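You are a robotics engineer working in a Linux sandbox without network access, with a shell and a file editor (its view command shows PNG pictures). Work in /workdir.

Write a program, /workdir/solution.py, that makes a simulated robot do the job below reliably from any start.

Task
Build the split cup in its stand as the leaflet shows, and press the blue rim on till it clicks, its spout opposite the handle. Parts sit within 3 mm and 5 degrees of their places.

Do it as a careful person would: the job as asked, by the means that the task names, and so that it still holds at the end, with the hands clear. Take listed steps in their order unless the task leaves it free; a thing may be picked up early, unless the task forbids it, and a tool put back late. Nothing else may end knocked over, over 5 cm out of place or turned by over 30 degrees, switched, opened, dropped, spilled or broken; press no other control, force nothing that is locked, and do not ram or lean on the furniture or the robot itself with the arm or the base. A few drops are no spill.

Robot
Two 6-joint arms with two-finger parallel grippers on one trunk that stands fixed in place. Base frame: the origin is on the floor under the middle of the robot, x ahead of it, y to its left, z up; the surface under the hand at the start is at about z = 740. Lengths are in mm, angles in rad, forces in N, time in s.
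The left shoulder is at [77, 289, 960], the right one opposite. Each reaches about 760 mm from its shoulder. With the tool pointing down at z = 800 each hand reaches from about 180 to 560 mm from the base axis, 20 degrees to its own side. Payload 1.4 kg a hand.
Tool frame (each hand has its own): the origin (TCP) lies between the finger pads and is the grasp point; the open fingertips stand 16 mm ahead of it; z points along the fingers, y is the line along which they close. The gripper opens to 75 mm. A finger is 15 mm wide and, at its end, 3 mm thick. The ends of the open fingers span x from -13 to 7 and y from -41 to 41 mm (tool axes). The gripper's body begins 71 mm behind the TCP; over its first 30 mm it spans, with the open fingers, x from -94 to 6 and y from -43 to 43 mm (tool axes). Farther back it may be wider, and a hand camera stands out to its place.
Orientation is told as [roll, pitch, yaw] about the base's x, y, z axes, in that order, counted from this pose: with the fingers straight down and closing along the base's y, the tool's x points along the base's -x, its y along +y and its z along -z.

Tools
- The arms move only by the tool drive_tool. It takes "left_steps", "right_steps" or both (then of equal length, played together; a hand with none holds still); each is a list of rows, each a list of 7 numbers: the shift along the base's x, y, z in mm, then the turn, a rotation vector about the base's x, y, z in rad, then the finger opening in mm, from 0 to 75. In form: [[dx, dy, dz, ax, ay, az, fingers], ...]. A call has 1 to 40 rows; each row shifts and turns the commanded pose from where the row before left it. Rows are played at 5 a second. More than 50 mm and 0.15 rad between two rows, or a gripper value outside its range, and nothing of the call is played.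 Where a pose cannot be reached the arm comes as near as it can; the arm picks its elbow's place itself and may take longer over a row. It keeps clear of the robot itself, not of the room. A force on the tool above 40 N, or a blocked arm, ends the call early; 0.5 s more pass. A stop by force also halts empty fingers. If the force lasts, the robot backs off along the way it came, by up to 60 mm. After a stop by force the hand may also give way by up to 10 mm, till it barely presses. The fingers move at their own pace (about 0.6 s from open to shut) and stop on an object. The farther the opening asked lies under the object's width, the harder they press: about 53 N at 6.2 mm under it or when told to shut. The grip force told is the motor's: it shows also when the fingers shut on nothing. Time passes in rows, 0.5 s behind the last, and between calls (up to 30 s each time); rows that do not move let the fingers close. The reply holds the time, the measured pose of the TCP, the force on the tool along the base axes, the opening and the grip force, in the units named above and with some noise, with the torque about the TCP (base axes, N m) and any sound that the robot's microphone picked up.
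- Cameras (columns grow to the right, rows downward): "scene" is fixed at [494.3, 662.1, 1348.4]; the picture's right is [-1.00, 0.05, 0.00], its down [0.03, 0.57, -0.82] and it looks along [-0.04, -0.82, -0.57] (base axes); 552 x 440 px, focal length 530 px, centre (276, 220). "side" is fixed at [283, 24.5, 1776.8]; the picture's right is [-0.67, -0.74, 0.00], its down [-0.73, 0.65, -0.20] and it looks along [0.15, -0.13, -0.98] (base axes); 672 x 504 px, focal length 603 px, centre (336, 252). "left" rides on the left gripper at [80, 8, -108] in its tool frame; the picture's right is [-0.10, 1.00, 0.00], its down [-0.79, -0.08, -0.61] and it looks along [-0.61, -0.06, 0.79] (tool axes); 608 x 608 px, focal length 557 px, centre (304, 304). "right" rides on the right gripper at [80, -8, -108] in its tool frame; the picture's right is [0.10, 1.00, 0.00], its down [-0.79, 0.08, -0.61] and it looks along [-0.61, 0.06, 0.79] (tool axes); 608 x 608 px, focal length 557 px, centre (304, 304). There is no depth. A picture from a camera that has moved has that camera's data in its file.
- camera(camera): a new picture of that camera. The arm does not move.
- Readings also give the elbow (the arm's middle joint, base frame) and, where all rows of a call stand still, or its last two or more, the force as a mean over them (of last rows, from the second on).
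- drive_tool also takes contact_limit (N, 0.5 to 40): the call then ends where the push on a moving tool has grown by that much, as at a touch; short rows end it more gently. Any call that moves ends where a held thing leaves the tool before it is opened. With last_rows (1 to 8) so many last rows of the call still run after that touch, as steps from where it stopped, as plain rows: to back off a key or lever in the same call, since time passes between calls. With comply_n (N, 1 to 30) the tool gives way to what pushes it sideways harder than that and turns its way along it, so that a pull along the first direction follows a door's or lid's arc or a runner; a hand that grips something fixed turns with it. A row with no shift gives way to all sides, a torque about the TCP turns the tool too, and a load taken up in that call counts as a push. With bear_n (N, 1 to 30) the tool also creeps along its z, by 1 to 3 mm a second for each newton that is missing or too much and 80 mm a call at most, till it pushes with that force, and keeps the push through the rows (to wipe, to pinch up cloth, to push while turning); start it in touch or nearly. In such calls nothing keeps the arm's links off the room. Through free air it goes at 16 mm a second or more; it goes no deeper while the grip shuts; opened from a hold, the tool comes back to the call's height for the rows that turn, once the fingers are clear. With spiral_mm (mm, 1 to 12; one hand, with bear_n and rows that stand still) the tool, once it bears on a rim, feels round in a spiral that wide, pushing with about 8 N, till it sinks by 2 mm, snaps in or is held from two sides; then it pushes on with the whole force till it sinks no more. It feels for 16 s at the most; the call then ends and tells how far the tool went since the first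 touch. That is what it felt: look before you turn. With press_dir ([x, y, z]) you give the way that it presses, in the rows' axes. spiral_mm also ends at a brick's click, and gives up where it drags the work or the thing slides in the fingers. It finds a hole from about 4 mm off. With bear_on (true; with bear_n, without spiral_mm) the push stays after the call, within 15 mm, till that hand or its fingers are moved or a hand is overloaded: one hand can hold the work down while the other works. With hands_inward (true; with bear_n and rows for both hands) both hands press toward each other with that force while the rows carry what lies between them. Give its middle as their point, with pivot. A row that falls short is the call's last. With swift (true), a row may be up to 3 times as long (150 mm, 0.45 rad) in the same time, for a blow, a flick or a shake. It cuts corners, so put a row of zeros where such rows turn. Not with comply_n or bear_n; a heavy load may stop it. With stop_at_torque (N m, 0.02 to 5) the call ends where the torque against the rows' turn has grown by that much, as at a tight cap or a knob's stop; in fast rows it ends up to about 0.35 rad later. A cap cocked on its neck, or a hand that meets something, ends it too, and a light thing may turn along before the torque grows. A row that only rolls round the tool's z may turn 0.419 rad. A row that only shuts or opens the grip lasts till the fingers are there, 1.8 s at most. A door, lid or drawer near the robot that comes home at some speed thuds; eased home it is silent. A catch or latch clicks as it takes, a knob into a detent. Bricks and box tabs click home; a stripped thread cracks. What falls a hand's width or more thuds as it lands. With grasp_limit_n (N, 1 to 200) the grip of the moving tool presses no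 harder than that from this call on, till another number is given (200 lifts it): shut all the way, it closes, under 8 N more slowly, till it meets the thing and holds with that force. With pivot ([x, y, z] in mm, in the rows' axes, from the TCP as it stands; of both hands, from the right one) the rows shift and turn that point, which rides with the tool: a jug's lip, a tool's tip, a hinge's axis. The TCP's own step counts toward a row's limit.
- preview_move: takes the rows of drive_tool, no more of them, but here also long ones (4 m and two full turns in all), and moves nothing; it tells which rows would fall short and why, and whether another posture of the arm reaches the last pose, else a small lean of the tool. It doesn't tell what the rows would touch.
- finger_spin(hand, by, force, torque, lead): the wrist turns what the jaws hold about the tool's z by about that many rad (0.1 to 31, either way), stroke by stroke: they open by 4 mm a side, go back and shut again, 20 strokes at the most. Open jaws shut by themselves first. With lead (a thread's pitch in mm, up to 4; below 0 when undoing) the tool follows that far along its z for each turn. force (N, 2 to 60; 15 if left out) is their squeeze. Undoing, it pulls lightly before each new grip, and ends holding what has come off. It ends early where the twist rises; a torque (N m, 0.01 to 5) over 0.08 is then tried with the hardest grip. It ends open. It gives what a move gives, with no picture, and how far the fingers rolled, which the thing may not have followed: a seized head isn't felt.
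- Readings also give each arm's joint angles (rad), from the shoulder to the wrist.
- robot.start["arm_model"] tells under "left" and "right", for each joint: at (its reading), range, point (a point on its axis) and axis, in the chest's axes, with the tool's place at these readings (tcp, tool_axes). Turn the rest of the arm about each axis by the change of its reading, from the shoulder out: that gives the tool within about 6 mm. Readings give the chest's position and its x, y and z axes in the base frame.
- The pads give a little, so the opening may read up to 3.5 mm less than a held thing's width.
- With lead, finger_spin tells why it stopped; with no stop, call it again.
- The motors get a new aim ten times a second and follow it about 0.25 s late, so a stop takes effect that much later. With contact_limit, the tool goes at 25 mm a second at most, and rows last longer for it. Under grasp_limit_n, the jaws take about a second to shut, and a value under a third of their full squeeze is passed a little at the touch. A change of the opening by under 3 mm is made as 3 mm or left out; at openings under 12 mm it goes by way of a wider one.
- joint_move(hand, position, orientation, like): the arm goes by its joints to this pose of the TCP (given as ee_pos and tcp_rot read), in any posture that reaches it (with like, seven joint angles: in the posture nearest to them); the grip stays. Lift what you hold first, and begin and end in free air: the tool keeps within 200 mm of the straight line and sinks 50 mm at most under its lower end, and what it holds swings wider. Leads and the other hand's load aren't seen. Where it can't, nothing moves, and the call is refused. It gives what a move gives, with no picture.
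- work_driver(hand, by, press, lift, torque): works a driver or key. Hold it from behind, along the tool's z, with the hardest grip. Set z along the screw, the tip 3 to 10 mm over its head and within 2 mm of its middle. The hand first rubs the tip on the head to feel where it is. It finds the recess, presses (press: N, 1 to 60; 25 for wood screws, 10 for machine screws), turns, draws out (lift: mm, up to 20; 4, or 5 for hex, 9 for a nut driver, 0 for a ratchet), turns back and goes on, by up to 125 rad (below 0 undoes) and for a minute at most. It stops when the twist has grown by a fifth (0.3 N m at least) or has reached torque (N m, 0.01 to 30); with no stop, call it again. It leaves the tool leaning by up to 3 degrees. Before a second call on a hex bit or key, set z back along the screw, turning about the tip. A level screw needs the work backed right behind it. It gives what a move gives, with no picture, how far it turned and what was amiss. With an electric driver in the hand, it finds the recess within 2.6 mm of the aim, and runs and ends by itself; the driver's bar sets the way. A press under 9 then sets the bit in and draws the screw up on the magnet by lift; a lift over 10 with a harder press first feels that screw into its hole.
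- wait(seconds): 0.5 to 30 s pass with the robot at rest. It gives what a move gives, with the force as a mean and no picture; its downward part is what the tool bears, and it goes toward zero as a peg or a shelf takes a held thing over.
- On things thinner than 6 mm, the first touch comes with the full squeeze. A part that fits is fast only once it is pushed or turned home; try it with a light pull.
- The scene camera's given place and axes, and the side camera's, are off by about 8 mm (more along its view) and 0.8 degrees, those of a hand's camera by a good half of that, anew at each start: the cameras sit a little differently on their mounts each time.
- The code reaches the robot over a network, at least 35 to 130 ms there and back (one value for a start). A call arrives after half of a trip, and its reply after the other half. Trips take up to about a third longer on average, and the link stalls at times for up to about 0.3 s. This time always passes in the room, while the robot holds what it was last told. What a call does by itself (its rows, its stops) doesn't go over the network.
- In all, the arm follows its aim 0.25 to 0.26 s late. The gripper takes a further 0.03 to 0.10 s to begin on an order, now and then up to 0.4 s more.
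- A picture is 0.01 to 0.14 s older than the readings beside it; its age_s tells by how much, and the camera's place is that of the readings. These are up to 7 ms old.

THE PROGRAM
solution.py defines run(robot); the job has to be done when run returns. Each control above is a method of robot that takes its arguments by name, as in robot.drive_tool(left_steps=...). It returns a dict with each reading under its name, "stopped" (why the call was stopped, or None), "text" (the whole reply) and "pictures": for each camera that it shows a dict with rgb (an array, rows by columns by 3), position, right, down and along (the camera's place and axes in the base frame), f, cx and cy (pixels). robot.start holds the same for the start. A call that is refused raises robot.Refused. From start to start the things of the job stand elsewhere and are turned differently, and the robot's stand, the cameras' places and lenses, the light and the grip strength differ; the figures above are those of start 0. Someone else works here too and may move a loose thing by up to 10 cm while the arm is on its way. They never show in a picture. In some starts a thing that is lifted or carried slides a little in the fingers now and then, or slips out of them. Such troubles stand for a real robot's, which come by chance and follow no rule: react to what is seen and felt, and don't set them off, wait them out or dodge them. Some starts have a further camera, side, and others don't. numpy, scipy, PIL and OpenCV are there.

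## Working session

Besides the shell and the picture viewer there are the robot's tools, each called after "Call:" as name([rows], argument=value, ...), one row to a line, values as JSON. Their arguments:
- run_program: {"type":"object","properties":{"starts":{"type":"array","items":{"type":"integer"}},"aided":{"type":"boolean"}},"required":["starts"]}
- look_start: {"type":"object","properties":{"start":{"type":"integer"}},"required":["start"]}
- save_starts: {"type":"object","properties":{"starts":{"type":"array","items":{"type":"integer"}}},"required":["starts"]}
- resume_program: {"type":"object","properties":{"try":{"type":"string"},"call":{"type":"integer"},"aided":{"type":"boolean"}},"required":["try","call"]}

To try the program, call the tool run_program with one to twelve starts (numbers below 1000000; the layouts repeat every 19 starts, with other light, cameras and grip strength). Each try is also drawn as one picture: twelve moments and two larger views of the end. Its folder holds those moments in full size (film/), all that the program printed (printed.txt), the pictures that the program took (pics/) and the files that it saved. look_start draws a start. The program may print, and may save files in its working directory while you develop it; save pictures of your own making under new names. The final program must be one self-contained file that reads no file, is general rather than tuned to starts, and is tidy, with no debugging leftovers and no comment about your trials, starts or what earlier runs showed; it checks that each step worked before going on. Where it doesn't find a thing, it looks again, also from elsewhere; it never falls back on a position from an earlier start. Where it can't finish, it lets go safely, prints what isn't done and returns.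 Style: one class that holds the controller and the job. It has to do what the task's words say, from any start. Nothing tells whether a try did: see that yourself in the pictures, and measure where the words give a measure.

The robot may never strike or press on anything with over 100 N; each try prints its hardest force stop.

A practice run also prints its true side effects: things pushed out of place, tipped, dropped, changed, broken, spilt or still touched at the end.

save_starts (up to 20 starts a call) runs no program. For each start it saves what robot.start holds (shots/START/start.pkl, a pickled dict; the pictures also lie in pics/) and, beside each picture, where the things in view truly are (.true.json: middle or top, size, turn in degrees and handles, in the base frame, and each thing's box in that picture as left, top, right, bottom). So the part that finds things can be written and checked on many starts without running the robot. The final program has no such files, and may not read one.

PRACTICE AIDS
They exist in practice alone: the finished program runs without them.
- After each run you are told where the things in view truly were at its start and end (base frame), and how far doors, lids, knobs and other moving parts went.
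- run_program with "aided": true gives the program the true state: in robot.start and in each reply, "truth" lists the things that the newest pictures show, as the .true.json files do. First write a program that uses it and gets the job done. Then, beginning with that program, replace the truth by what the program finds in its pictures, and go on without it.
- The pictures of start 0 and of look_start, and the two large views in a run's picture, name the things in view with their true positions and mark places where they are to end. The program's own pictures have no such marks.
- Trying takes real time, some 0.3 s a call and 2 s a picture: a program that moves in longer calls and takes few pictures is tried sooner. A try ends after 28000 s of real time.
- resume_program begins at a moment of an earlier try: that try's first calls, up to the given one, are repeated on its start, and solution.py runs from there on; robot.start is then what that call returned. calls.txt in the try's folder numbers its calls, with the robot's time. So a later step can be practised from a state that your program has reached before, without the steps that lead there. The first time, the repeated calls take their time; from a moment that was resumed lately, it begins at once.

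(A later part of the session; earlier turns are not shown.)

```bash
cd /workdir && cat src/d_see.py
```

```text
# ---------------------------------------------------------------- the job

def resting(name, *turns):
    """Poses in which a part lies on the plane z = 0, with its middle over the origin."""
    frames = []
    for degrees in turns:
        rotation = turn(np.radians(degrees))
        lowest = (SOLIDS[name]["corners"] @ rotation[2]).min()
        frames.append(pose(-rotation @ SOLIDS[name]["middle"] * (1, 1, 0) - lowest * Z, rotation))
    return frames


RESTS = {"stand": resting("stand", 0 * X), "cup": resting("cup", 0 * X), "rim": resting("rim", 0 * X),
         "handle": resting("handle", 90 * Y, -90 * Y, -90 * X, 90 * X, 180 * X),
         **{name: resting(name, 90 * Y) for name in DIVIDERS}}
HALF_TURN = flat_pose(0, 0, 0, np.pi)
NODES = [f"{hand} {part}" for hand in SIDES for part in ("joints", "tool")] + [*SIDES, "scene", "side", *SOLIDS]
SPAN = {name: slice(6 * index, 6 * index + 6) for index, name in enumerate(NODES)}
WANDER = doubt(1.2, 0.006, pose((0, 0, -100)))  # how far a hand strays from what its calibrated joints tell
GOOD_FIT, CLEAR_FIT = 0.40, 0.50  # the share of its edges that must show to keep track of a thing, and to find it
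IN_RACK = doubt((0.8, 3, 0.3), (0.004, 0.03, 0.015))
HOVER, LEAST_LIFT = 60, 32

# In the leaflet's order: what each part goes into, its pose there, and how far above that pose it first meets it.
GOALS = {"cup": ("stand", pose(STAND_FLOOR * Z), 12.5),
         **{name: ("cup", pose((slot, 0, CUP_FLOOR)), 79) for name, slot in zip(DIVIDERS, (0, 22, -22, 44, -44))},
         "handle": ("cup", pose((0, -84.3, 43.6)), 31.5),
         "rim": ("cup", pose(76.5 * Z), 8)}
ENTRY = {**dict.fromkeys(GOALS, pose()), "handle": pose((0, 20.5, -9.8))}  # the end of each part that enters first
AIMING = {**dict.fromkeys(DIVIDERS, ((0.8, 1.8, 4), (0.03, 0.03, 0.016))),  # how well it has to be aimed
          "cup": ((1.5, 1.5, 4), (0.04, 0.04, 0.02)), "handle": ((1.4, 1.0, 4), (0.04, 0.04, 0.04)),
          "rim": ((1.0, 1.0, 4), (0.03, 0.03, 0.02))}
PLAY = {**dict.fromkeys(DIVIDERS, (1.8, 3, 2.2, 0.05, 0.06, 0.04)),  # how far off it may seem while it sits right
        "cup": (2.6, 2.6, 3, 0.035, 0.035, 0.04), "handle": (3, 3.2, 2.5, 0.075, 0.06, 0.06),
        "rim": (3.6, 3.6, 4.5, 0.07, 0.07, 0.05)}
PRESS_AT = {**dict.fromkeys(DIVIDERS, {"left": (0, 0, 105)}), "handle": {"left": (0, 4, 36)},
            "rim": {"right": (65.5, 0, 12.8), "left": (-65.5, 0, 12.8)}}
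WATCH_FROM = {**dict.fromkeys(GOALS, (-0.5, 0.7, 0.65)), "cup": (-0.8, 0.5, 0.6), "handle": (-0.6, 0.7, 0.5)}


class CupBuilder:
    """Keeps a Kalman estimate of the arms' errors, the cameras and the things, and does the job with it."""

    def __init__(self, robot):
        self.robot = robot
        self.reply = robot.start
        self.joints = {hand: self.read_joints(hand) for hand in SIDES}
        self.command, self.came_from = dict(self.joints), dict(self.joints)
        self.lead = {hand: np.outer((-1, 1), FRICTION_LAG) for hand in SIDES}
        self.opening = dict.fromkeys(SIDES, 75.0)
        self.offsets = {hand: np.zeros(6) for hand in SIDES}
        self.parent, self.local = {}, {}
        self.covariance = np.zeros((6 * len(NODES),) * 2)
        pictures = robot.start["pictures"]
        self.white = {camera: white_of(picture["rgb"]) for camera, picture in pictures.items()}
        self.fixed = [camera for camera in ("side", "scene") if camera in pictures]
        for camera in self.fixed:
            self.assume(camera, None, camera_pose(pictures[camera]), doubt((7, 7, 14), 0.012))
        self.told_mount = {hand: inverse(camera_pose(pictures[hand])) @ tool_at(hand, self.joints[hand])
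                           for hand in SIDES}
        for hand in SIDES:
            span = SPAN[f"{hand} joints"]
            self.covariance[span, span] = np.diag([0.02, 0.02, 0.02, 0.035, 0.035, 0.06]) ** 2
            self.assume(f"{hand} tool", f"{hand} joints", pose(), WANDER)
            self.assume(hand, f"{hand} tool", camera_mount(hand), doubt((3, 3, 6), 0.007))
        self.done = []
        self.clicked = False
        self.grips = {}

    # ------------------------------------------------------------ the estimate

    def read_joints(self, hand):
        angles, side = self.reply[f"{hand}_joint angles"], SIDES[hand]
        return np.array([-side * angles[0], angles[1], angles[3], angles[4], side * (angles[5] - np.pi / 2),
                         -side * angles[6]])

    def posture(self, hand):
        return self.joints[hand] + self.offsets[hand]

    def locate(self, name):
        """The pose of a node in the base frame, and its twist for each error of the estimate."""
        jacobian = np.zeros((6, len(self.covariance)))
        if name is None:
            return pose(), jacobian
        if name.endswith("joints"):
            hand = name.split()[0]
            jacobian[:, SPAN[name]] = tool_jacobian(hand, self.posture(hand))
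            return tool_at(hand, self.posture(hand)), jacobian
        frame, jacobian = self.locate(self.parent[name])
        jacobian = adjoint(inverse(self.local[name])) @ jacobian
        jacobian[:, SPAN[name]] += np.eye(6)
        return frame @ self.local[name], jacobian

    def relate(self, name, base):
        (frame, jacobian), (origin, drift) = self.locate(name), self.locate(base)
        frame = inverse(origin) @ frame
        return frame, jacobian - adjoint(inverse(frame)) @ drift

    def where(self, name, base=None):
        return self.relate(name, base)[0]

    def spread(self, name, base):
        jacobian = self.relate(name, base)[1]
        return jacobian @ self.covariance @ jacobian.T

    def assume(self, name, parent, frame, spread, jacobian=0.0):
        """Give a node a new pose on a parent. Its error is new too, but for what the jacobian carries over."""
        change = np.eye(len(self.covariance))
        change[SPAN[name]] = jacobian
        self.covariance = change @ self.covariance @ change.T
        self.covariance[SPAN[name], SPAN[name]] += spread
        self.parent[name], self.local[name] = parent, frame

    def attach(self, name, parent, spread):
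        """Let a thing go with another from now on, and add some doubt about its pose."""
        frame, jacobian = self.relate(name, parent)
        self.assume(name, parent, frame, spread, jacobian)

    def correct(self, jacobian, spread, shift, information):
        """Take in a fit that shifted a relative pose, whose doubt was spread, and added information about it."""
        gain = self.covariance @ jacobian.T
        errors = gain @ np.linalg.solve(spread, shift)
        self.covariance -= gain @ np.linalg.solve(np.eye(6) + information @ spread, information) @ gain.T
        self.covariance = (self.covariance + self.covariance.T) / 2
        for name in self.local:
            self.local[name] = self.local[name] @ twist(errors[SPAN[name]])
        for hand in SIDES:
            self.offsets[hand] = self.offsets[hand] + errors[SPAN[f"{hand} joints"]]

    def expect(self, name, frame, firmness):
        """Take in that what holds a thing keeps it near a pose, within a covariance."""
        jacobian, spread = self.relate(name, self.parent[name])[1], self.spread(name, self.parent[name])
        shift = spread @ np.linalg.solve(spread + firmness, untwist(inverse(self.local[name]) @ frame))
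        self.correct(jacobian, spread, shift, np.linalg.inv(firmness))

    def absorb(self, reply):
        """Take in the readings of a move."""
        self.reply = reply
        self.clicked |= "click" in reply["text"] or "snap" in reply["text"]
        for hand in SIDES:
            self.update_joints(hand, self.read_joints(hand))
            if self.held(hand) and (self.width(hand) < 0.5 or f"({hand} hand): the held thing left" in reply["text"]):
                self.attach(self.held(hand), "board", doubt(10, 0.15))

    def update_joints(self, hand, motors):
        """The links trail their motors by the backlash. The farther they went, the less is known of the wander."""
        joints, tool = np.clip(self.came_from[hand], motors - BACKLASH, motors + BACKLASH), f"{hand} tool"
        kept = np.exp(-np.linalg.norm(joints - self.joints[hand]) / 0.6)
        self.joints[hand] = self.came_from[hand] = joints
        self.assume(tool, self.parent[tool], twist(kept * untwist(self.local[tool])), (1 - kept ** 2) * WANDER,
                    kept * np.eye(len(self.covariance))[SPAN[tool]])

    # ------------------------------------------------------------ seeing

    def width(self, hand):
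        return self.reply[f"{hand}_gripper_width"]

    def held(self, hand):
        return next((name for name in SOLIDS if self.parent.get(name) == f"{hand} tool"), None)

    def things(self):
        return [name for name in SOLIDS if name in self.local]

    def view(self, camera, picture=None):
        """A new picture, or a given one, with the robot masked out."""
        if picture is None:
            picture = self.robot.camera(camera=camera)["pictures"][camera]
            if camera in SIDES:
                self.update_joints(camera, joints_for(camera, camera_pose(picture) @ self.told_mount[camera]))
        view = make_view(camera, picture, self.white[camera])
        for hand in SIDES:
            tool = self.where(f"{hand} tool", camera)
            swell = 1.2 + min(np.sqrt(np.trace(self.spread(f"{hand} tool", camera)[:3, :3])) / 2, 4)
            bodies = [finger_points(self.width(hand), side, (near[0], far[0]), swell)
                      for side in (-1, 1) for near, far in zip(FINGER, FINGER[1:])]
            bodies += [body + (swell + 2) * np.sign(body - body.mean(0))
                       for body in HAND_BODIES[:1 if hand == camera else None]]
            for body in bodies:
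                cover(view, carry(tool, body))
            if hand != camera:
                for body in arm_bodies(hand, self.posture(hand)):
                    cover(view, carry(self.where(None, camera), body))
        return view

    def calibrate(self, hand):
        """Find how a hand's camera sits on its mount from the fingers in its first picture."""
        view = make_view(hand, self.robot.start["pictures"][hand], self.white[hand])
        self.accept(self.examine(view, f"{hand} tool", hand_solid(self.width(hand))))

    def examine(self, view, name, solid=None):
        """Fit a thing to a picture near where it is believed to be."""
        solid, camera = solid or SOLIDS[name], view["camera"]
        mean, jacobian = self.relate(name, camera)
        middle = carry(mean, solid["middle"])
        distance = np.linalg.norm(middle)
        sight_line = pose(solid["middle"], mean[:3, :3].T @ turn(np.cross(Z, unit(middle))))
        noise = doubt(np.array([0.0012, 0.0012, 0.007]) * distance, 0.003 + 1e-5 * distance, sight_line)
        spread = jacobian @ self.covariance @ jacobian.T + noise
        others = [(SOLIDS[other], self.where(other, camera)) for other in self.things() if other != name]
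        result = fit_near(view, solid, mean, spread, others)
        return result and {**result, "name": name, "jacobian": jacobian, "spread": spread,
                           "shift": untwist(inverse(mean) @ result["frame"])}

    def accept(self, result):
        """Take in a good fit. Tells whether it was good, or None if the thing was not in view."""
        if result is None:
            return None
        good = result["quality"] > GOOD_FIT and result["surprise"] < 60
        if good:
            self.correct(result["jacobian"], result["spread"], result["shift"], result["information"])
        return bool(good)

    def sight(self, view, name):
        return self.accept(self.examine(view, name))

    def forget(self, name):
        self.parent.pop(name, None)
        self.local.pop(name, None)

    def choose(self, view, name, guesses):
        """Adopt the guess (parent, pose, doubt) about a resting thing that a picture bears out best, if any."""
        heights, trials = self.relief(name)[0], []
        for guess in guesses:
            self.assume(name, *guess)
            result = self.examine(view, name)
            if result and result["quality"] > CLEAR_FIT and result["evidence"] > 6:
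                points = carry(self.where(view["camera"]) @ result["frame"], SOLIDS[name]["points"])
                if headroom(heights, points) < 0.03 * np.linalg.norm(result["frame"][:3, 3]):
                    trials.append((result["evidence"], guess))
        if trials:
            self.assume(name, *max(trials, key=lambda trial: trial[0])[1])
        if not (trials and self.sight(view, name)):
            self.forget(name)
        return name in self.local

    def ground_level(self, places):
        """The height of the board or the table at places in the board's frame."""
        low, high = BOARD_OUTLINE
        return np.where(((places[..., :2] > low) & (places[..., :2] < high)).all(-1), 0.0, -BOARD_THICKNESS)

    def search(self, view, name, hints=()):
        """Look for a thing all over a picture, and where some guesses hint that it may be."""
        self.forget(name)
        solid = SOLIDS[name]
        if name == "stand":
            parent, level = None, (6, 6, 3)
            places = np.mgrid[300:800:6, -450:450:6, 0:1].reshape(3, -1).T + (TABLE_TOP + BOARD_THICKNESS) * Z
        else:
            parent, level = "board", (6, 6, 0.3)
            places = np.mgrid[-620:620:6, -400:220:6, 0:1].reshape(3, -1).T.astype(float)
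            places[:, 2] = self.ground_level(places)
            places = places[headroom(self.relief()[0], carry(self.where("board"), places)[:, None]) > -12]
        frames = sweep(view, solid, self.where(parent, view["camera"]), RESTS[name], places)
        if name == "cup":
            frames = [frame @ flip for frame in frames[:4] for flip in (pose(), HALF_TURN)]
        guesses = [(parent, frame, doubt(level, (0.003, 0.003, 0.12), pose(solid["middle"], frame[:3, :3].T)))
                   for frame in frames]
        if name in DIVIDERS:
            guesses += [("board", rack, IN_RACK) for rack in self.free_racks()]
        return self.choose(view, name, [*guesses, *hints])

    def search_board(self, view):
        """Look for the stand, and for the board with its racks round it."""
        if not self.search(view, "stand"):
            return False
        frame, jacobian = self.locate("stand")
        flip = HALF_TURN if frame[0, 1] < 0 else pose()
        self.assume("board", None, frame @ flip, doubt((2, 2, 0.1), (1e-3, 1e-3, 0.01)), adjoint(flip) @ jacobian)
        self.assume("stand", None, frame @ flip, 0.0, adjoint(flip) @ jacobian)
        self.attach("stand", "board", 0.0)
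        if self.sight(view, "board"):
            return True
        self.forget("stand")
        self.forget("board")
        return False

    def free_racks(self):
        taken = [self.where(name, "board")[:3, 3] for name in DIVIDERS if name in self.local]
        return [pose((x, RACK_Y, 0)) for x in RACK_XS
                if all(np.linalg.norm(place - (x, RACK_Y, 0)) > 25 for place in taken)]

    def search_racks(self, view):
        """Tell by the colours of their tabs which of the missing dividers stand in which free racks."""
        missing = [name for name in DIVIDERS if name not in self.local]
        racks = self.free_racks()
        if not missing or not racks:
            return
        tab = list(itertools.product([0], (-7, 0, 7), (86, 93, 100)))
        pixels = project(view, carry(self.where("board", view["camera"]) @ racks, tab))
        votes = np.array([pixel_values(colour_map(view, DIVIDERS[name][1]) * view["free"], pixels).mean(1)
                          for name in missing])
        for index, rack in zip(*linear_sum_assignment(-votes)):
            if votes[index, rack] > 0.5:
                self.assume(missing[index], "board", racks[rack], IN_RACK)
        for name in missing:
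            if name in self.local and not self.sight(view, name):
                self.forget(name)
```

```bash
cd /workdir && cat src/e_move.py; cat off2.py; cat show.py
```

```text
    # ------------------------------------------------------------ keeping clear

    def tool_of(self, hand, joints):
        return tool_at(hand, joints + self.offsets[hand]) @ self.local[f"{hand} tool"]

    def joints_of(self, hand, tools):
        return joints_for(hand, tools @ inverse(self.local[f"{hand} tool"])) - self.offsets[hand]

    def relief(self, *omitted):
        """Height maps of what stands on the table: a sharp one, one with a wide margin and one with a narrow one."""
        heights = np.full(RELIEF_GRID.shape[:2], TABLE_TOP, np.float32)
        if "board" in self.local:
            along, across, _ = np.moveaxis(carry(self.where(None, "board"), RELIEF_GRID), -1, 0)
            leaflets = 2.5 * (across - BOARD_OUTLINE[1][1] - 8 + 0.5 * np.maximum(np.abs(along) - 330, 0))
            heights[:] = self.where("board")[2, 3] - BOARD_THICKNESS + np.clip(leaflets, 0, 280)
        else:
            heights += 130
        for name in self.things():
            if name not in (*omitted, *map(self.held, SIDES)):
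                faces = carry(self.where(name), SOLIDS[name]["faces"])
                layer = np.zeros_like(heights)
                for face in faces[np.argsort(faces[..., 2].max(1))]:
                    cv2.fillConvexPoly(layer, np.array(relief_cells(face)[::-1], np.int32).T.copy(), face[:, 2].max())
                heights = np.maximum(heights, layer)
        heights[RELIEF_GRID[..., 0] < TRUNK_CORNERS[0, 0] - 45] = TRUNK_CORNERS[0, 1]
        return [cv2.dilate(heights, cv2.getStructuringElement(cv2.MORPH_ELLIPSE, (size, size))) for size in (3, 19, 7)]

    def arm_cloud(self, hand, joints, loaded=True):
        """Points on an arm and on what it holds, for one posture or a stack."""
        name = self.held(hand)
        load = carry(self.local[name], SOLIDS[name]["points"]) if name and loaded else np.zeros((0, 3))
        return np.concatenate([arm_points(hand, joints + self.offsets[hand], self.opening[hand]),
                               carry(self.tool_of(hand, joints), load)], -2)

    def apart(self, hand, clouds, postures=(), loaded=True):
        """How near each cloud of points comes to the other arm, as it stands and in some further postures."""
        other = OTHER[hand]
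        tree = cKDTree(self.arm_cloud(other, np.array([self.joints[other], *postures]), loaded).reshape(-1, 3))
        return np.minimum(tree.query(clouds, distance_upper_bound=120)[0].min(-1), 120)

    def route(self, hand, goal, gap):
        """Postures on a way to a goal that keeps clear of the things and, by a gap, of the other arm; or None."""
        start, wide = self.joints[hand], self.relief()[1]
        ends = self.arm_cloud(hand, np.array([start, goal]))
        height, gap = np.minimum(headroom(wide, ends) - 3, 25), min(self.apart(hand, ends[0]) - 5, gap)
        spare = min(*slack(hand, np.array([start, goal])), 0) - 0.01
        if self.apart(hand, ends[1]) < gap:
            return None
        rest, random = self.joints_of(hand, REST[hand]), np.random.default_rng(0)
        ways = [[start, start + first * RAISE, *middle, goal + last * RAISE, goal]
                for middle in ([], [(start + goal + rest) / 3 + 0.3 * RAISE], [rest + 0.2 * RAISE])
                for first, last in sorted(itertools.product((0, 0.12, 0.3, 0.55), repeat=2), key=sum)]
        ways += [[start, *(end + size * (RAISE + 0.6 * random.standard_normal(6)) for end in (start, goal)), goal]
                 for size in np.linspace(0.1, 0.6, 400)]
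        for way in ways:
            path = np.concatenate([np.linspace(a, b, 2 + int(np.abs((b - a) / TRAVEL_STEP).max()))[1:]
                                   for a, b in zip(way, way[1:])])
            if slack(hand, path).min() > spare:
                clouds = self.arm_cloud(hand, path)
                needed = (height + 0.3 * np.linalg.norm(clouds[:, None, 0] - ends[:, 0], axis=2)).min(1)
                if (headroom(wide, clouds) > np.minimum(needed, 25)).all() and self.apart(hand, clouds).min() > gap:
                    return path
        return None

    # ------------------------------------------------------------ moving

    def play(self, commands):
        """Command a series of postures for one hand or for both. Tells whether all of them were played."""
        steps = {}
        for hand, postures in commands.items():
            tools = tool_at(hand, [self.command[hand], *np.clip(postures, JOINT_LOW - 0.025, JOINT_HIGH + 0.025)])
            steps[hand] = np.array([np.r_[b[:3, 3] - a[:3, 3], untwist(b @ inverse(a))[3:]]
                                    for a, b in zip(tools, tools[1:])])
            self.command[hand] = joints_for(hand, tools[-1])
        sizes = np.linalg.norm(np.reshape(list(steps.values()), (len(steps), -1, 2, 3)), axis=3) / LONGEST_ROW
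        counts = 1 + sizes.max((0, 2)).astype(int)
        rows = {hand: np.c_[step / counts[:, None], np.full(len(step), self.opening[hand])].repeat(counts, 0).tolist()
                for hand, step in steps.items()}
        loads = list(map(self.held, SIDES))
        for first in range(0, counts.sum(), 40):
            self.absorb(self.robot.drive_tool(**{f"{hand}_steps": rows[hand][first:first + 40] for hand in rows}))
            if self.reply["stopped"] or "short" in self.reply["text"] or loads != list(map(self.held, SIDES)):
                self.command.update({hand: self.joints[hand] for hand in rows})
                return False
        return True

    def touches(self, hand):
        return self.reply[f"{hand}_contact_force"][2] > 9

    def follow(self, hand, path, free=True):
        """Lead the joints along a path, each commanded ahead by its friction. In free air that lead is learnt."""
        start = believed = self.joints[hand]
        command, heading, commands = self.command[hand], np.zeros(6), []
        lead = self.lead[hand]
        command = np.clip(command, start + 0.8 * lead[0], start + 0.8 * lead[1])
        for goal in path:
            ahead = goal - believed
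            moving = (np.abs(ahead) > 0.6 * LEAST_STEP) | (ahead * heading > 0)
            self.came_from[hand] = np.where(moving & (ahead * heading <= 0), believed, self.came_from[hand])
            heading, believed = np.where(moving, np.sign(ahead), heading), np.where(moving, goal, believed)
            command = np.where(moving, goal + np.where(ahead > 0, lead[1], lead[0]), command)
            commands.append(command)
        played = self.play({hand: [*commands, command]})
        if played and free and not self.touches(hand):
            for row, sign in enumerate((-1, 1)):
                seen = np.clip(command - self.joints[hand], *np.sort(np.outer((0.1, 2.5), sign * FRICTION_LAG), 0))
                lead[row] += 0.5 * (heading == sign) * (seen - lead[row])
        return played

    def straight(self, hand, tool, step=12.0, free=True):
        now = self.where(f"{hand} tool")
        count = 1 + int(np.linalg.norm(untwist(inverse(now) @ tool) * np.repeat((1, 120), 3)) / step)
        return self.follow(hand, self.joints_of(hand, blend(now, tool, np.arange(1, count + 1) / count)), free)

    def miss(self, hand, tool, gauge):
        """How far a hand is from a pose, by a gauge that weighs each direction by its tolerance."""
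        return gauge @ untwist(inverse(self.where(f"{hand} tool")) @ tool)

    def reach(self, hand, tool, gauge, tries=6):
        """Go straight to a pose, then nudge the few joints that best make up for what friction has left."""
        if np.linalg.norm(self.miss(hand, tool, make_gauge(8, 0.06))) > 1 and not self.straight(hand, tool):
            return False
        for _ in range(tries):
            error = self.miss(hand, tool, gauge)
            if error @ error < 1 or self.touches(hand):
                break
            effect = gauge @ tool_jacobian(hand, self.posture(hand))
            steps = np.linalg.pinv(np.concatenate([effect * JOINT_SETS[:, None], np.tile(8 * np.eye(6), (63, 1, 1))], 1)
                                   )[..., :6] @ error
            steps = JOINT_SETS * np.sign(steps) * np.maximum(np.abs(steps), LEAST_STEP)
            scatter = JOINT_SETS @ ((0.5 * LEAST_STEP * effect) ** 2).sum(0)
            best = steps[(((error - steps @ effect.T) ** 2).sum(1) + scatter).argmin()]
            if not self.follow(hand, [self.joints[hand] + best]):
                return False
        return True

    def travel(self, hand, goal, gap=50, ask=True):
        """Go to a posture through free air. The other arm, if it is idle, can be asked to give way."""
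        path = self.route(hand, goal, gap)
        if path is None and ask and self.opening[OTHER[hand]] > 0 and self.retire(OTHER[hand]):
            path = self.route(hand, goal, gap)
        if path is None:
            return False
        before = path[-3] if len(path) > 2 else self.joints[hand]
        return self.follow(hand, [*path[:-2], *(goal + (before - goal) * share for share in (0.45, 0.15, 0))])

    def retire(self, hand):
        return self.travel(hand, self.joints_of(hand, REST[hand]), ask=False)

    def withdraw(self):
        for hand in [hand for hand in SIDES if not self.retire(hand)]:
            self.retire(hand)

    def above(self, hand, tool, height):
        """The pose that lies a height over another, or as much of that height as the arm reaches."""
        tools = np.array([pose(up * Z) @ tool for up in np.linspace(height, 0, 16)])
        return tools[np.minimum(slack(hand, self.joints_of(hand, tools)), 0.01).argmax()]

    def approach(self, hand, tool, height, clearance=0):
        """Go to a height over a pose, with the other arm out of the way down to it and up to a clearance over it."""
        postures = [self.joints_of(hand, self.above(hand, tool, up)) for up in (height, 0, clearance)]
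        if self.apart(hand, self.arm_cloud(hand, np.array(postures))).min() < 55:
            self.retire(OTHER[hand])
        return self.travel(hand, postures[0])

    def rise(self, hand, height, free=True):
        return self.straight(hand, self.above(hand, self.where(f"{hand} tool"), height), free=free)

    def set_fingers(self, hand, opening):
        self.opening[hand] = opening
        self.play({hand: [self.command[hand]] * 3})

    def viewpoints(self, hand, target, wish, distance, postures):
        """Some free postures from which a hand's camera sees a place from about a direction and a distance."""
        tools = pose(target) @ OUTLOOKS[:, None] @ [pose(-distance * scale * AIM) for scale in (0.85, 1, 1.25, 1.6)]
        eyes = tools.reshape(-1, 4, 4)
        joints = self.joints_of(hand, eyes @ inverse(self.local[hand]))
        lines = eyes[:, :3, 3] - target
        merit = (unit(lines) @ unit(wish) - 0.4 * np.abs(np.log(np.linalg.norm(lines, axis=1) / distance))
                 - 0.025 * np.linalg.norm(joints - self.joints[hand], axis=1))
        usable = np.flatnonzero(slack(hand, joints) > 0.06)
        sharp, wide, _ = self.relief()
        for batch in np.array_split(usable[np.argsort(-merit[usable])], 1 + len(usable) // 700):
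            clouds = self.arm_cloud(hand, joints[batch])
            batch = batch[(headroom(wide, clouds) > 35) & (self.apart(hand, clouds, postures) > 60)]
            if len(batch):
                rays = target + unit(lines[batch])[:, None] * np.arange(75, 0.8 * distance, 15)[:, None]
                blocked = (0.7 * (headroom(sharp, rays) < 0)
                           + 0.02 * np.maximum(35 - self.apart(hand, rays, postures, loaded=False), 0))
                yield joints[batch[(merit[batch] - blocked).argmax()]]

    def watch(self, hand, target, wish, distance, postures=()):
        """Bring a free hand's camera to bear on a place, clear of the other arm also in some further postures."""
        self.opening[hand] = 75
        return any(self.travel(hand, joints) for joints in self.viewpoints(hand, target, wish, distance, postures))
import pickle,glob,lib
from lib import *
def state(run,call):
    d=pickle.load(open(glob.glob(f'runs/{run}')[0]+'/dev.pkl','rb'))
    b=CupBuilder.__new__(CupBuilder); b.__dict__.update(pickle.loads(d['states'][call]))
    b.reply=min(d['fits'],key=lambda f:abs(f['call']-call))['reply']; return b
"""show.py run [regex to drop] : log.txt without good fits"""
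import sys,glob,re
for d in sorted(glob.glob(f'/workdir/runs/{sys.argv[1]}*')):
    print('=====',d)
    on=len(sys.argv)<4
    for l in open(d+'/log.txt'):
        if not on and re.search(sys.argv[3],l): on=True
        if len(sys.argv)>4 and on and re.search(sys.argv[4],l): break
        if on and l.strip() and not re.search(sys.argv[2] if len(sys.argv)>2 else r' ok q',l):
            print(re.sub(r'(?<=\S) +',' ',l.rstrip()).replace('.0,',',').replace('.0]',']').replace(' divider','')[:200])
```

```bash
cd /workdir && cat src/c_arm.py; tail -12 runs/017_start0/log.txt | cut -c1-250
```

```text
# ---------------------------------------------------------------- the arms

SIDES = {"left": 1, "right": -1}
OTHER = {"left": "right", "right": "left"}
SHOULDER = np.array([60.0, 300.0, 960.0])
SHOULDER_OFFSET, UPPER_ARM, FOREARM, WRIST_LINK = 20.0, 264.0, np.array([245.0, 0, 60.0]), 74.0
WRIST_TO_TOOL = pose((166.3, 0, -44), np.array([[0, 0, 1], [0, 1, 0], [-1, 0, 0]]))
JOINT_LOW = np.array([-1.7, -1.2, 0.50, -1.50, -1.50, -2.03])
JOINT_HIGH = np.array([1.7, 2.0, 2.75, 1.50, 1.50, 2.03])
FRICTION_LAG = np.array([0.006, 0.020, 0.014, 0.011, 0.011, 0.007])  # how far a moving joint trails its command
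BACKLASH = np.array([0.0025, 0.001, 0.001, 0, 0.001, 0])
LEAST_STEP = np.array([0.002, 0.006, 0.007, 0.004, 0.004, 0.004])  # how far it slips once it breaks free
STIFFNESS = np.array([80.0, 70.0, 80.0, 20.0, 10.0, 10.0]) * 1000  # N mm per rad
HAND_BODIES = [np.array(list(itertools.product(*sides)), float) for sides in (
    ((-94, -61, -27, 6), (-44, -15, 15, 44), (-62, -90)), ((-72, -44, -16), (-28, 0, 28), (-95, -130, -170)),
    ((-15, 20, 45, 66), (-9, 9), (-108, -122)), ((68, 102), (-22, 0, 22), (-100, -134)))]
HAND_CORNERS = [(x, side * y, z) for side in (-1, 1) for x, y, z in (
    (0, 41, 16), (-94, 44, -62), (6, 44, -62), (102, 22, -100), (102, 22, -134), (-80, 38, -205), (-9, 38, -205))]
TRUNK_CORNERS = np.array([(165, 900), (135, 1060)])  # x and z of the steps of the space that the robot keeps free


def hinge(axis, angles, offset):
    """A stack of poses that shift by an offset and then turn about a coordinate axis."""
    result = np.tile(pose(offset), np.shape(angles) + (1, 1))
    a, b = (axis + 1) % 3, (axis + 2) % 3
    result[..., a, a] = result[..., b, b] = np.cos(angles)
    result[..., b, a] = np.sin(angles)
    result[..., a, b] = -np.sin(angles)
    return result


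def links(hand, joints):
    """The frames of an arm's six links and of its tool."""
    q = np.moveaxis(np.asarray(joints, float), -1, 0)
    return list(itertools.accumulate([
        hinge(2, q[0], SHOULDER * (1, SIDES[hand], 1)), hinge(1, q[1], SHOULDER_OFFSET * X),
        hinge(1, q[2] - np.pi / 2, UPPER_ARM * Z), hinge(1, q[3], FOREARM), hinge(2, q[4], WRIST_LINK * X),
        hinge(0, q[5], (0, 0, 0)), WRIST_TO_TOOL], np.matmul))


def tool_at(hand, joints):
    return links(hand, joints)[-1]


def joints_for(hand, tools):
    """Joint angles, elbow up, for one tool pose or a stack. Out of reach the elbow is straight."""
    wrist = tools @ inverse(WRIST_TO_TOOL)
    x, y, z = np.moveaxis(wrist[..., :3, 3] - SHOULDER * (1, SIDES[hand], 1), -1, 0)
    swing = np.arctan2(y, x)
    axes = hinge(2, -swing, (0, 0, 0)) @ wrist
    pitch = np.arctan2(-axes[..., 2, 0], axes[..., 0, 0])
    out, up = np.hypot(x, y) - SHOULDER_OFFSET - WRIST_LINK * np.cos(pitch), z + WRIST_LINK * np.sin(pitch)
    forearm = np.linalg.norm(FOREARM)
    bend = np.arccos(np.clip((out ** 2 + up ** 2 - UPPER_ARM ** 2 - forearm ** 2) / (2 * UPPER_ARM * forearm), -1, 1))
    shoulder = np.arctan2(out, up) - np.arctan2(forearm * np.sin(bend), UPPER_ARM + forearm * np.cos(bend))
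    elbow = bend + np.arctan2(FOREARM[2], FOREARM[0])
    return np.stack([swing, shoulder, elbow, pitch - shoulder - elbow + np.pi / 2,
                     np.arcsin(np.clip(axes[..., 1, 0], -1, 1)), np.arctan2(-axes[..., 1, 2], axes[..., 1, 1])], -1)


def slack(hand, joints):
    """How far the joints can turn before they reach a limit or bring the hand too near the trunk."""
    points = carry(tool_at(hand, joints), HAND_CORNERS)[..., None, ::2]
    room = (points - TRUNK_CORNERS).max(-1).min((-1, -2))
    return np.minimum(np.minimum(joints - JOINT_LOW, JOINT_HIGH - joints).min(-1), room / 400)


def tool_jacobian(hand, joints):
    """The tool's twist for each joint."""
    frames = links(hand, joints)
    back = inverse(frames[-1])
    return np.transpose([adjoint(back @ frame)[:, 3 + axis] for frame, axis in zip(frames, (2, 1, 1, 1, 2, 0))])


def camera_mount(hand):
    along = unit((-0.609, -0.060 * SIDES[hand], 0.791))
    down = unit(np.cross(along, (-0.098 * SIDES[hand], 0.995, 0)))
    return pose((80, 8 * SIDES[hand], -108), np.c_[np.cross(down, along), down, along])


def finger_points(opening, side, zs, swell=0.0):
    """Points round a finger at some places along it, in the tool frame."""
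    sections = np.array(FINGER, float)
    points = []
    for z in zs:
        back, front, inner, outer = (np.interp(z, sections[:, 0], column) for column in sections.T[1:])
        points += [(x, side * (opening / 2 + y), z + swell) for y in (inner - swell, outer + swell)
                   for x in np.linspace(back - swell, front + swell, 2 + int((front - back) / 22))]
    return np.array(points)


def hand_points(opening):
    """Points on the fingers, and on the rest of the gripper, camera and wrist, in the tool frame."""
    fingers = [finger_points(opening, side, (16, 13, 7, 0, -8, -18, -30, -46, -57)) for side in (-1, 1)]
    return np.concatenate(fingers), np.concatenate(HAND_BODIES)


def arm_bodies(hand, joints):
    """Points round the forearm and the wrist, for one posture or a stack."""
    frames = links(hand, joints)
    sleeve = [(x, y, z + x * FOREARM[2] / FOREARM[0]) for x in np.linspace(-35, 275, 8) for y in (-40, 40)
              for z in (-35, 35)]
    return [carry(frames[2], sleeve), carry(frames[3], list(itertools.product((35, 105), (-38, 38), (-35, 30, 95))))]


def arm_points(hand, joints, opening):
    """Points on the hand and along the arm, for one posture or a stack."""
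    fingers, body = hand_points(opening)
    return np.concatenate([carry(tool_at(hand, joints), np.r_[fingers[::4], body]), *arm_bodies(hand, joints)], -2)


def make_gauge(shift, angle, frame=np.eye(4)):
    """Maps a twist of the tool to multiples of tolerances along and about the axes of a frame that rides on it."""
    return adjoint(inverse(frame)) / np.r_[np.broadcast_to(shift, 3), np.broadcast_to(angle, 3)][:, None]


def relief_cells(points):
    cells = np.rint((points[..., :2] - RELIEF_GRID[0, 0, :2]) / RELIEF_CELL).astype(int)
    return tuple(np.moveaxis(np.clip(cells, 0, np.array(RELIEF_GRID.shape[:2]) - 1), -1, 0))


def headroom(heights, clouds):
    """How far each cloud of points stays above a height map."""
    return (clouds[..., 2] - heights[relief_cells(clouds)]).min(-1)


RELIEF_CELL = 2
RELIEF_GRID = np.moveaxis(np.mgrid[100:900:RELIEF_CELL, -750:750:RELIEF_CELL, TABLE_TOP:TABLE_TOP + 1], 0, -1)[:, :, 0]
REST = {hand: pose((290, 400 * side, 1010), turn(0.35 * side * Z) @ turn((np.pi - 0.3) * Y))
        for hand, side in SIDES.items()}
RAISE = np.array([0, -1.0, 0.3, 0, 0, 0])  # a change of posture that lifts the whole hand
LONGEST_ROW = (48, 0.145)
TRAVEL_STEP = np.array([0.06, 0.07, 0.08, 0.10, 0.11, 0.13])
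JOINT_SETS = np.array(list(itertools.product((0, 1), repeat=6)))[1:]
AIM = unit((0, -0.14, 1))  # the line of sight of a hand's camera that passes well clear of its fingers
OUTLOOKS = twist([np.r_[0, 0, 0, (Rotation.from_euler("ZYZ", angles, degrees=True)
                                  * Rotation.from_rotvec(np.cross(AIM, Z))).as_rotvec()]
                  for angles in itertools.product(range(0, 360, 15), range(112, 180, 13), range(0, 360, 20))])


# ---------------------------------------------------------------- ways to hold the parts

PAD = np.array([0.0, 0.0, 9.0])  # the middle of the fingers' rounded ends, in the tool frame
TIP_RADIUS = 7
PRESSERS = np.array([pose(rotation=turn((roll, 0, 0)) @ turn((0, np.pi - pitch, 0)) @ turn((0, 0, yaw)))
                     for roll in np.radians(range(-40, 41, 10)) for pitch in np.radians(range(0, 51, 5))
                     for yaw in np.radians(range(-90, 91, 15))])


def pinches(point, closing, inward, leans, width, opening, merit=0.0, centred=0.0):
    """Grips with the pads on a point, the fingers leaning by some degrees about the line on which they close.

    With centred, the fingers' cross section that far behind the point is centred on it.
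    """
    result = []
    for side, lean in itertools.product((-1, 1), np.radians(leans)):
        y = side * unit(closing)
        across = np.cross(y, inward)
        axes = turn(-lean * y) @ np.c_[across, y, inward]
        aside = centred * (np.tan(np.radians(43) - lean) - np.tan(lean)) / 2
        result.append({"tool": pose(point + aside * across - axes @ PAD, axes), "width": width, "opening": opening,
                       "away": -inward, "merit": merit - 0.25 * (lean - 0.35) ** 2})
    return result


def round_pinches(a, b, z, degrees, **options):
    return [grip for t in np.radians(degrees) for grip in
            pinches(np.array([a * np.cos(t), b * np.sin(t), z]), (b * np.cos(t), a * np.sin(t), 0), -Z, **options)]


def cup_grips():
    wall = {"leans": range(-10, 51, 5), "centred": 12}
    return (round_pinches(65, 53, 70, (0, 180), width=4, opening=24, **wall)
            + round_pinches(65, 53, 70, (-16, 16, 164, 196), width=4, opening=18, merit=-0.04, **wall)
            + round_pinches(65, 50.2, 70, (90,), width=10, opening=28, merit=-0.08, **wall))


def rim_grips():
    return round_pinches(66, 54, 9, range(-216, 37, 12), leans=range(-10, 51, 5), width=12, opening=28, centred=3)


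def handle_grips():
    grips = []
    for side in (-1, 1):
        grips += pinches(np.array([2 * side, 3.5, 29.3]), Z, -side * X, range(0, 46, 15), 13.4, 30, centred=5)
        for y, z, width, merit in ((-16.8, 4, 13.3, 0), (-16.8, -14, 13.3, 0), (-16.8, -28, 13.3, -0.2),
                                   (20.5, 0, 6.1, -0.4), (0, 27, 47, -0.4)):
            grips += pinches(np.array([2 * side, y, z]), Y, -side * X, range(-30, 51, 10), width, width + 15, merit)
    for y, z, inward in ((-15, 28, Y), (-16, 4, Y), (-6, 29, -Z), (-13, -24, -Y), (14, 29, -Y), (-17, -26, Z)):
        grips += pinches(np.array([0.0, y, z]), X, inward, range(-45, 61, 15), 16, 34)
    return grips


def divider_grips():
    """By the faces of the tab, or by its edges where the divider lies flat."""
    grips = pinches(88 * Z, X, -Z, range(0, 66, 5), 2.4, 18)
    for side in (-1, 1):
        grips += pinches(np.array([4.8 * side, 0, 91]), Y, -side * X, range(0, 46, 5), 28, 42, merit=-0.2)
    return grips


GRIPS = {"cup": cup_grips(), "rim": rim_grips(), "handle": handle_grips(), **dict.fromkeys(DIVIDERS, divider_grips())}
    !! 289 None ["right joints allow a turn about the tool's z of: [1.396, -2.618]"]
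  < insert None [415.5 -37.4 807.7] true [420.0, -35.0, 812.0] -90.0 2 err [-4.5 -2.4 -4.3]
  o109 left stand ok q0.65 e78 s0 [ 0.4 -0.2  0.3 -0.2 -1.1 -1. ]
  o109 left cup ok q0.73 e91 s0 [-0.4 -0.3  0.4  1.5  0.1 -0.3]
  o109 left handle ok q0.72 e40 s1 [  1.1   0.4  -1.8  34.3 -11.1  -6.4]
  o110 right cup ok q0.66 e92 s3 [ 2.  -0.7  1.3 -1.2  0.7 -5.4]
  o110 right handle ok q0.67 e12 s1 [-1.1  0.1  0.5  0.4 -1.6  5.5]
  < inspect True off [ -0.3  -0.3   1.2  30.4 -13.4   0.3] true [420.0, -35.0, 812.0] -90.0 2 err [-4.4 -2.3 -5.1]
 < place None [415.6 -37.3 806.9] true [420.0, -35.0, 812.0] -90.0 2 err [-4.4 -2.3 -5.1]
 > place c291 t439 rim
 !! 292 None ["left joints allow a turn about the tool's z of: [2.094, -2.269]"]
 !! 293 None ["right joints allow a turn about the tool's z of: [2.269, -2.094]"]
```

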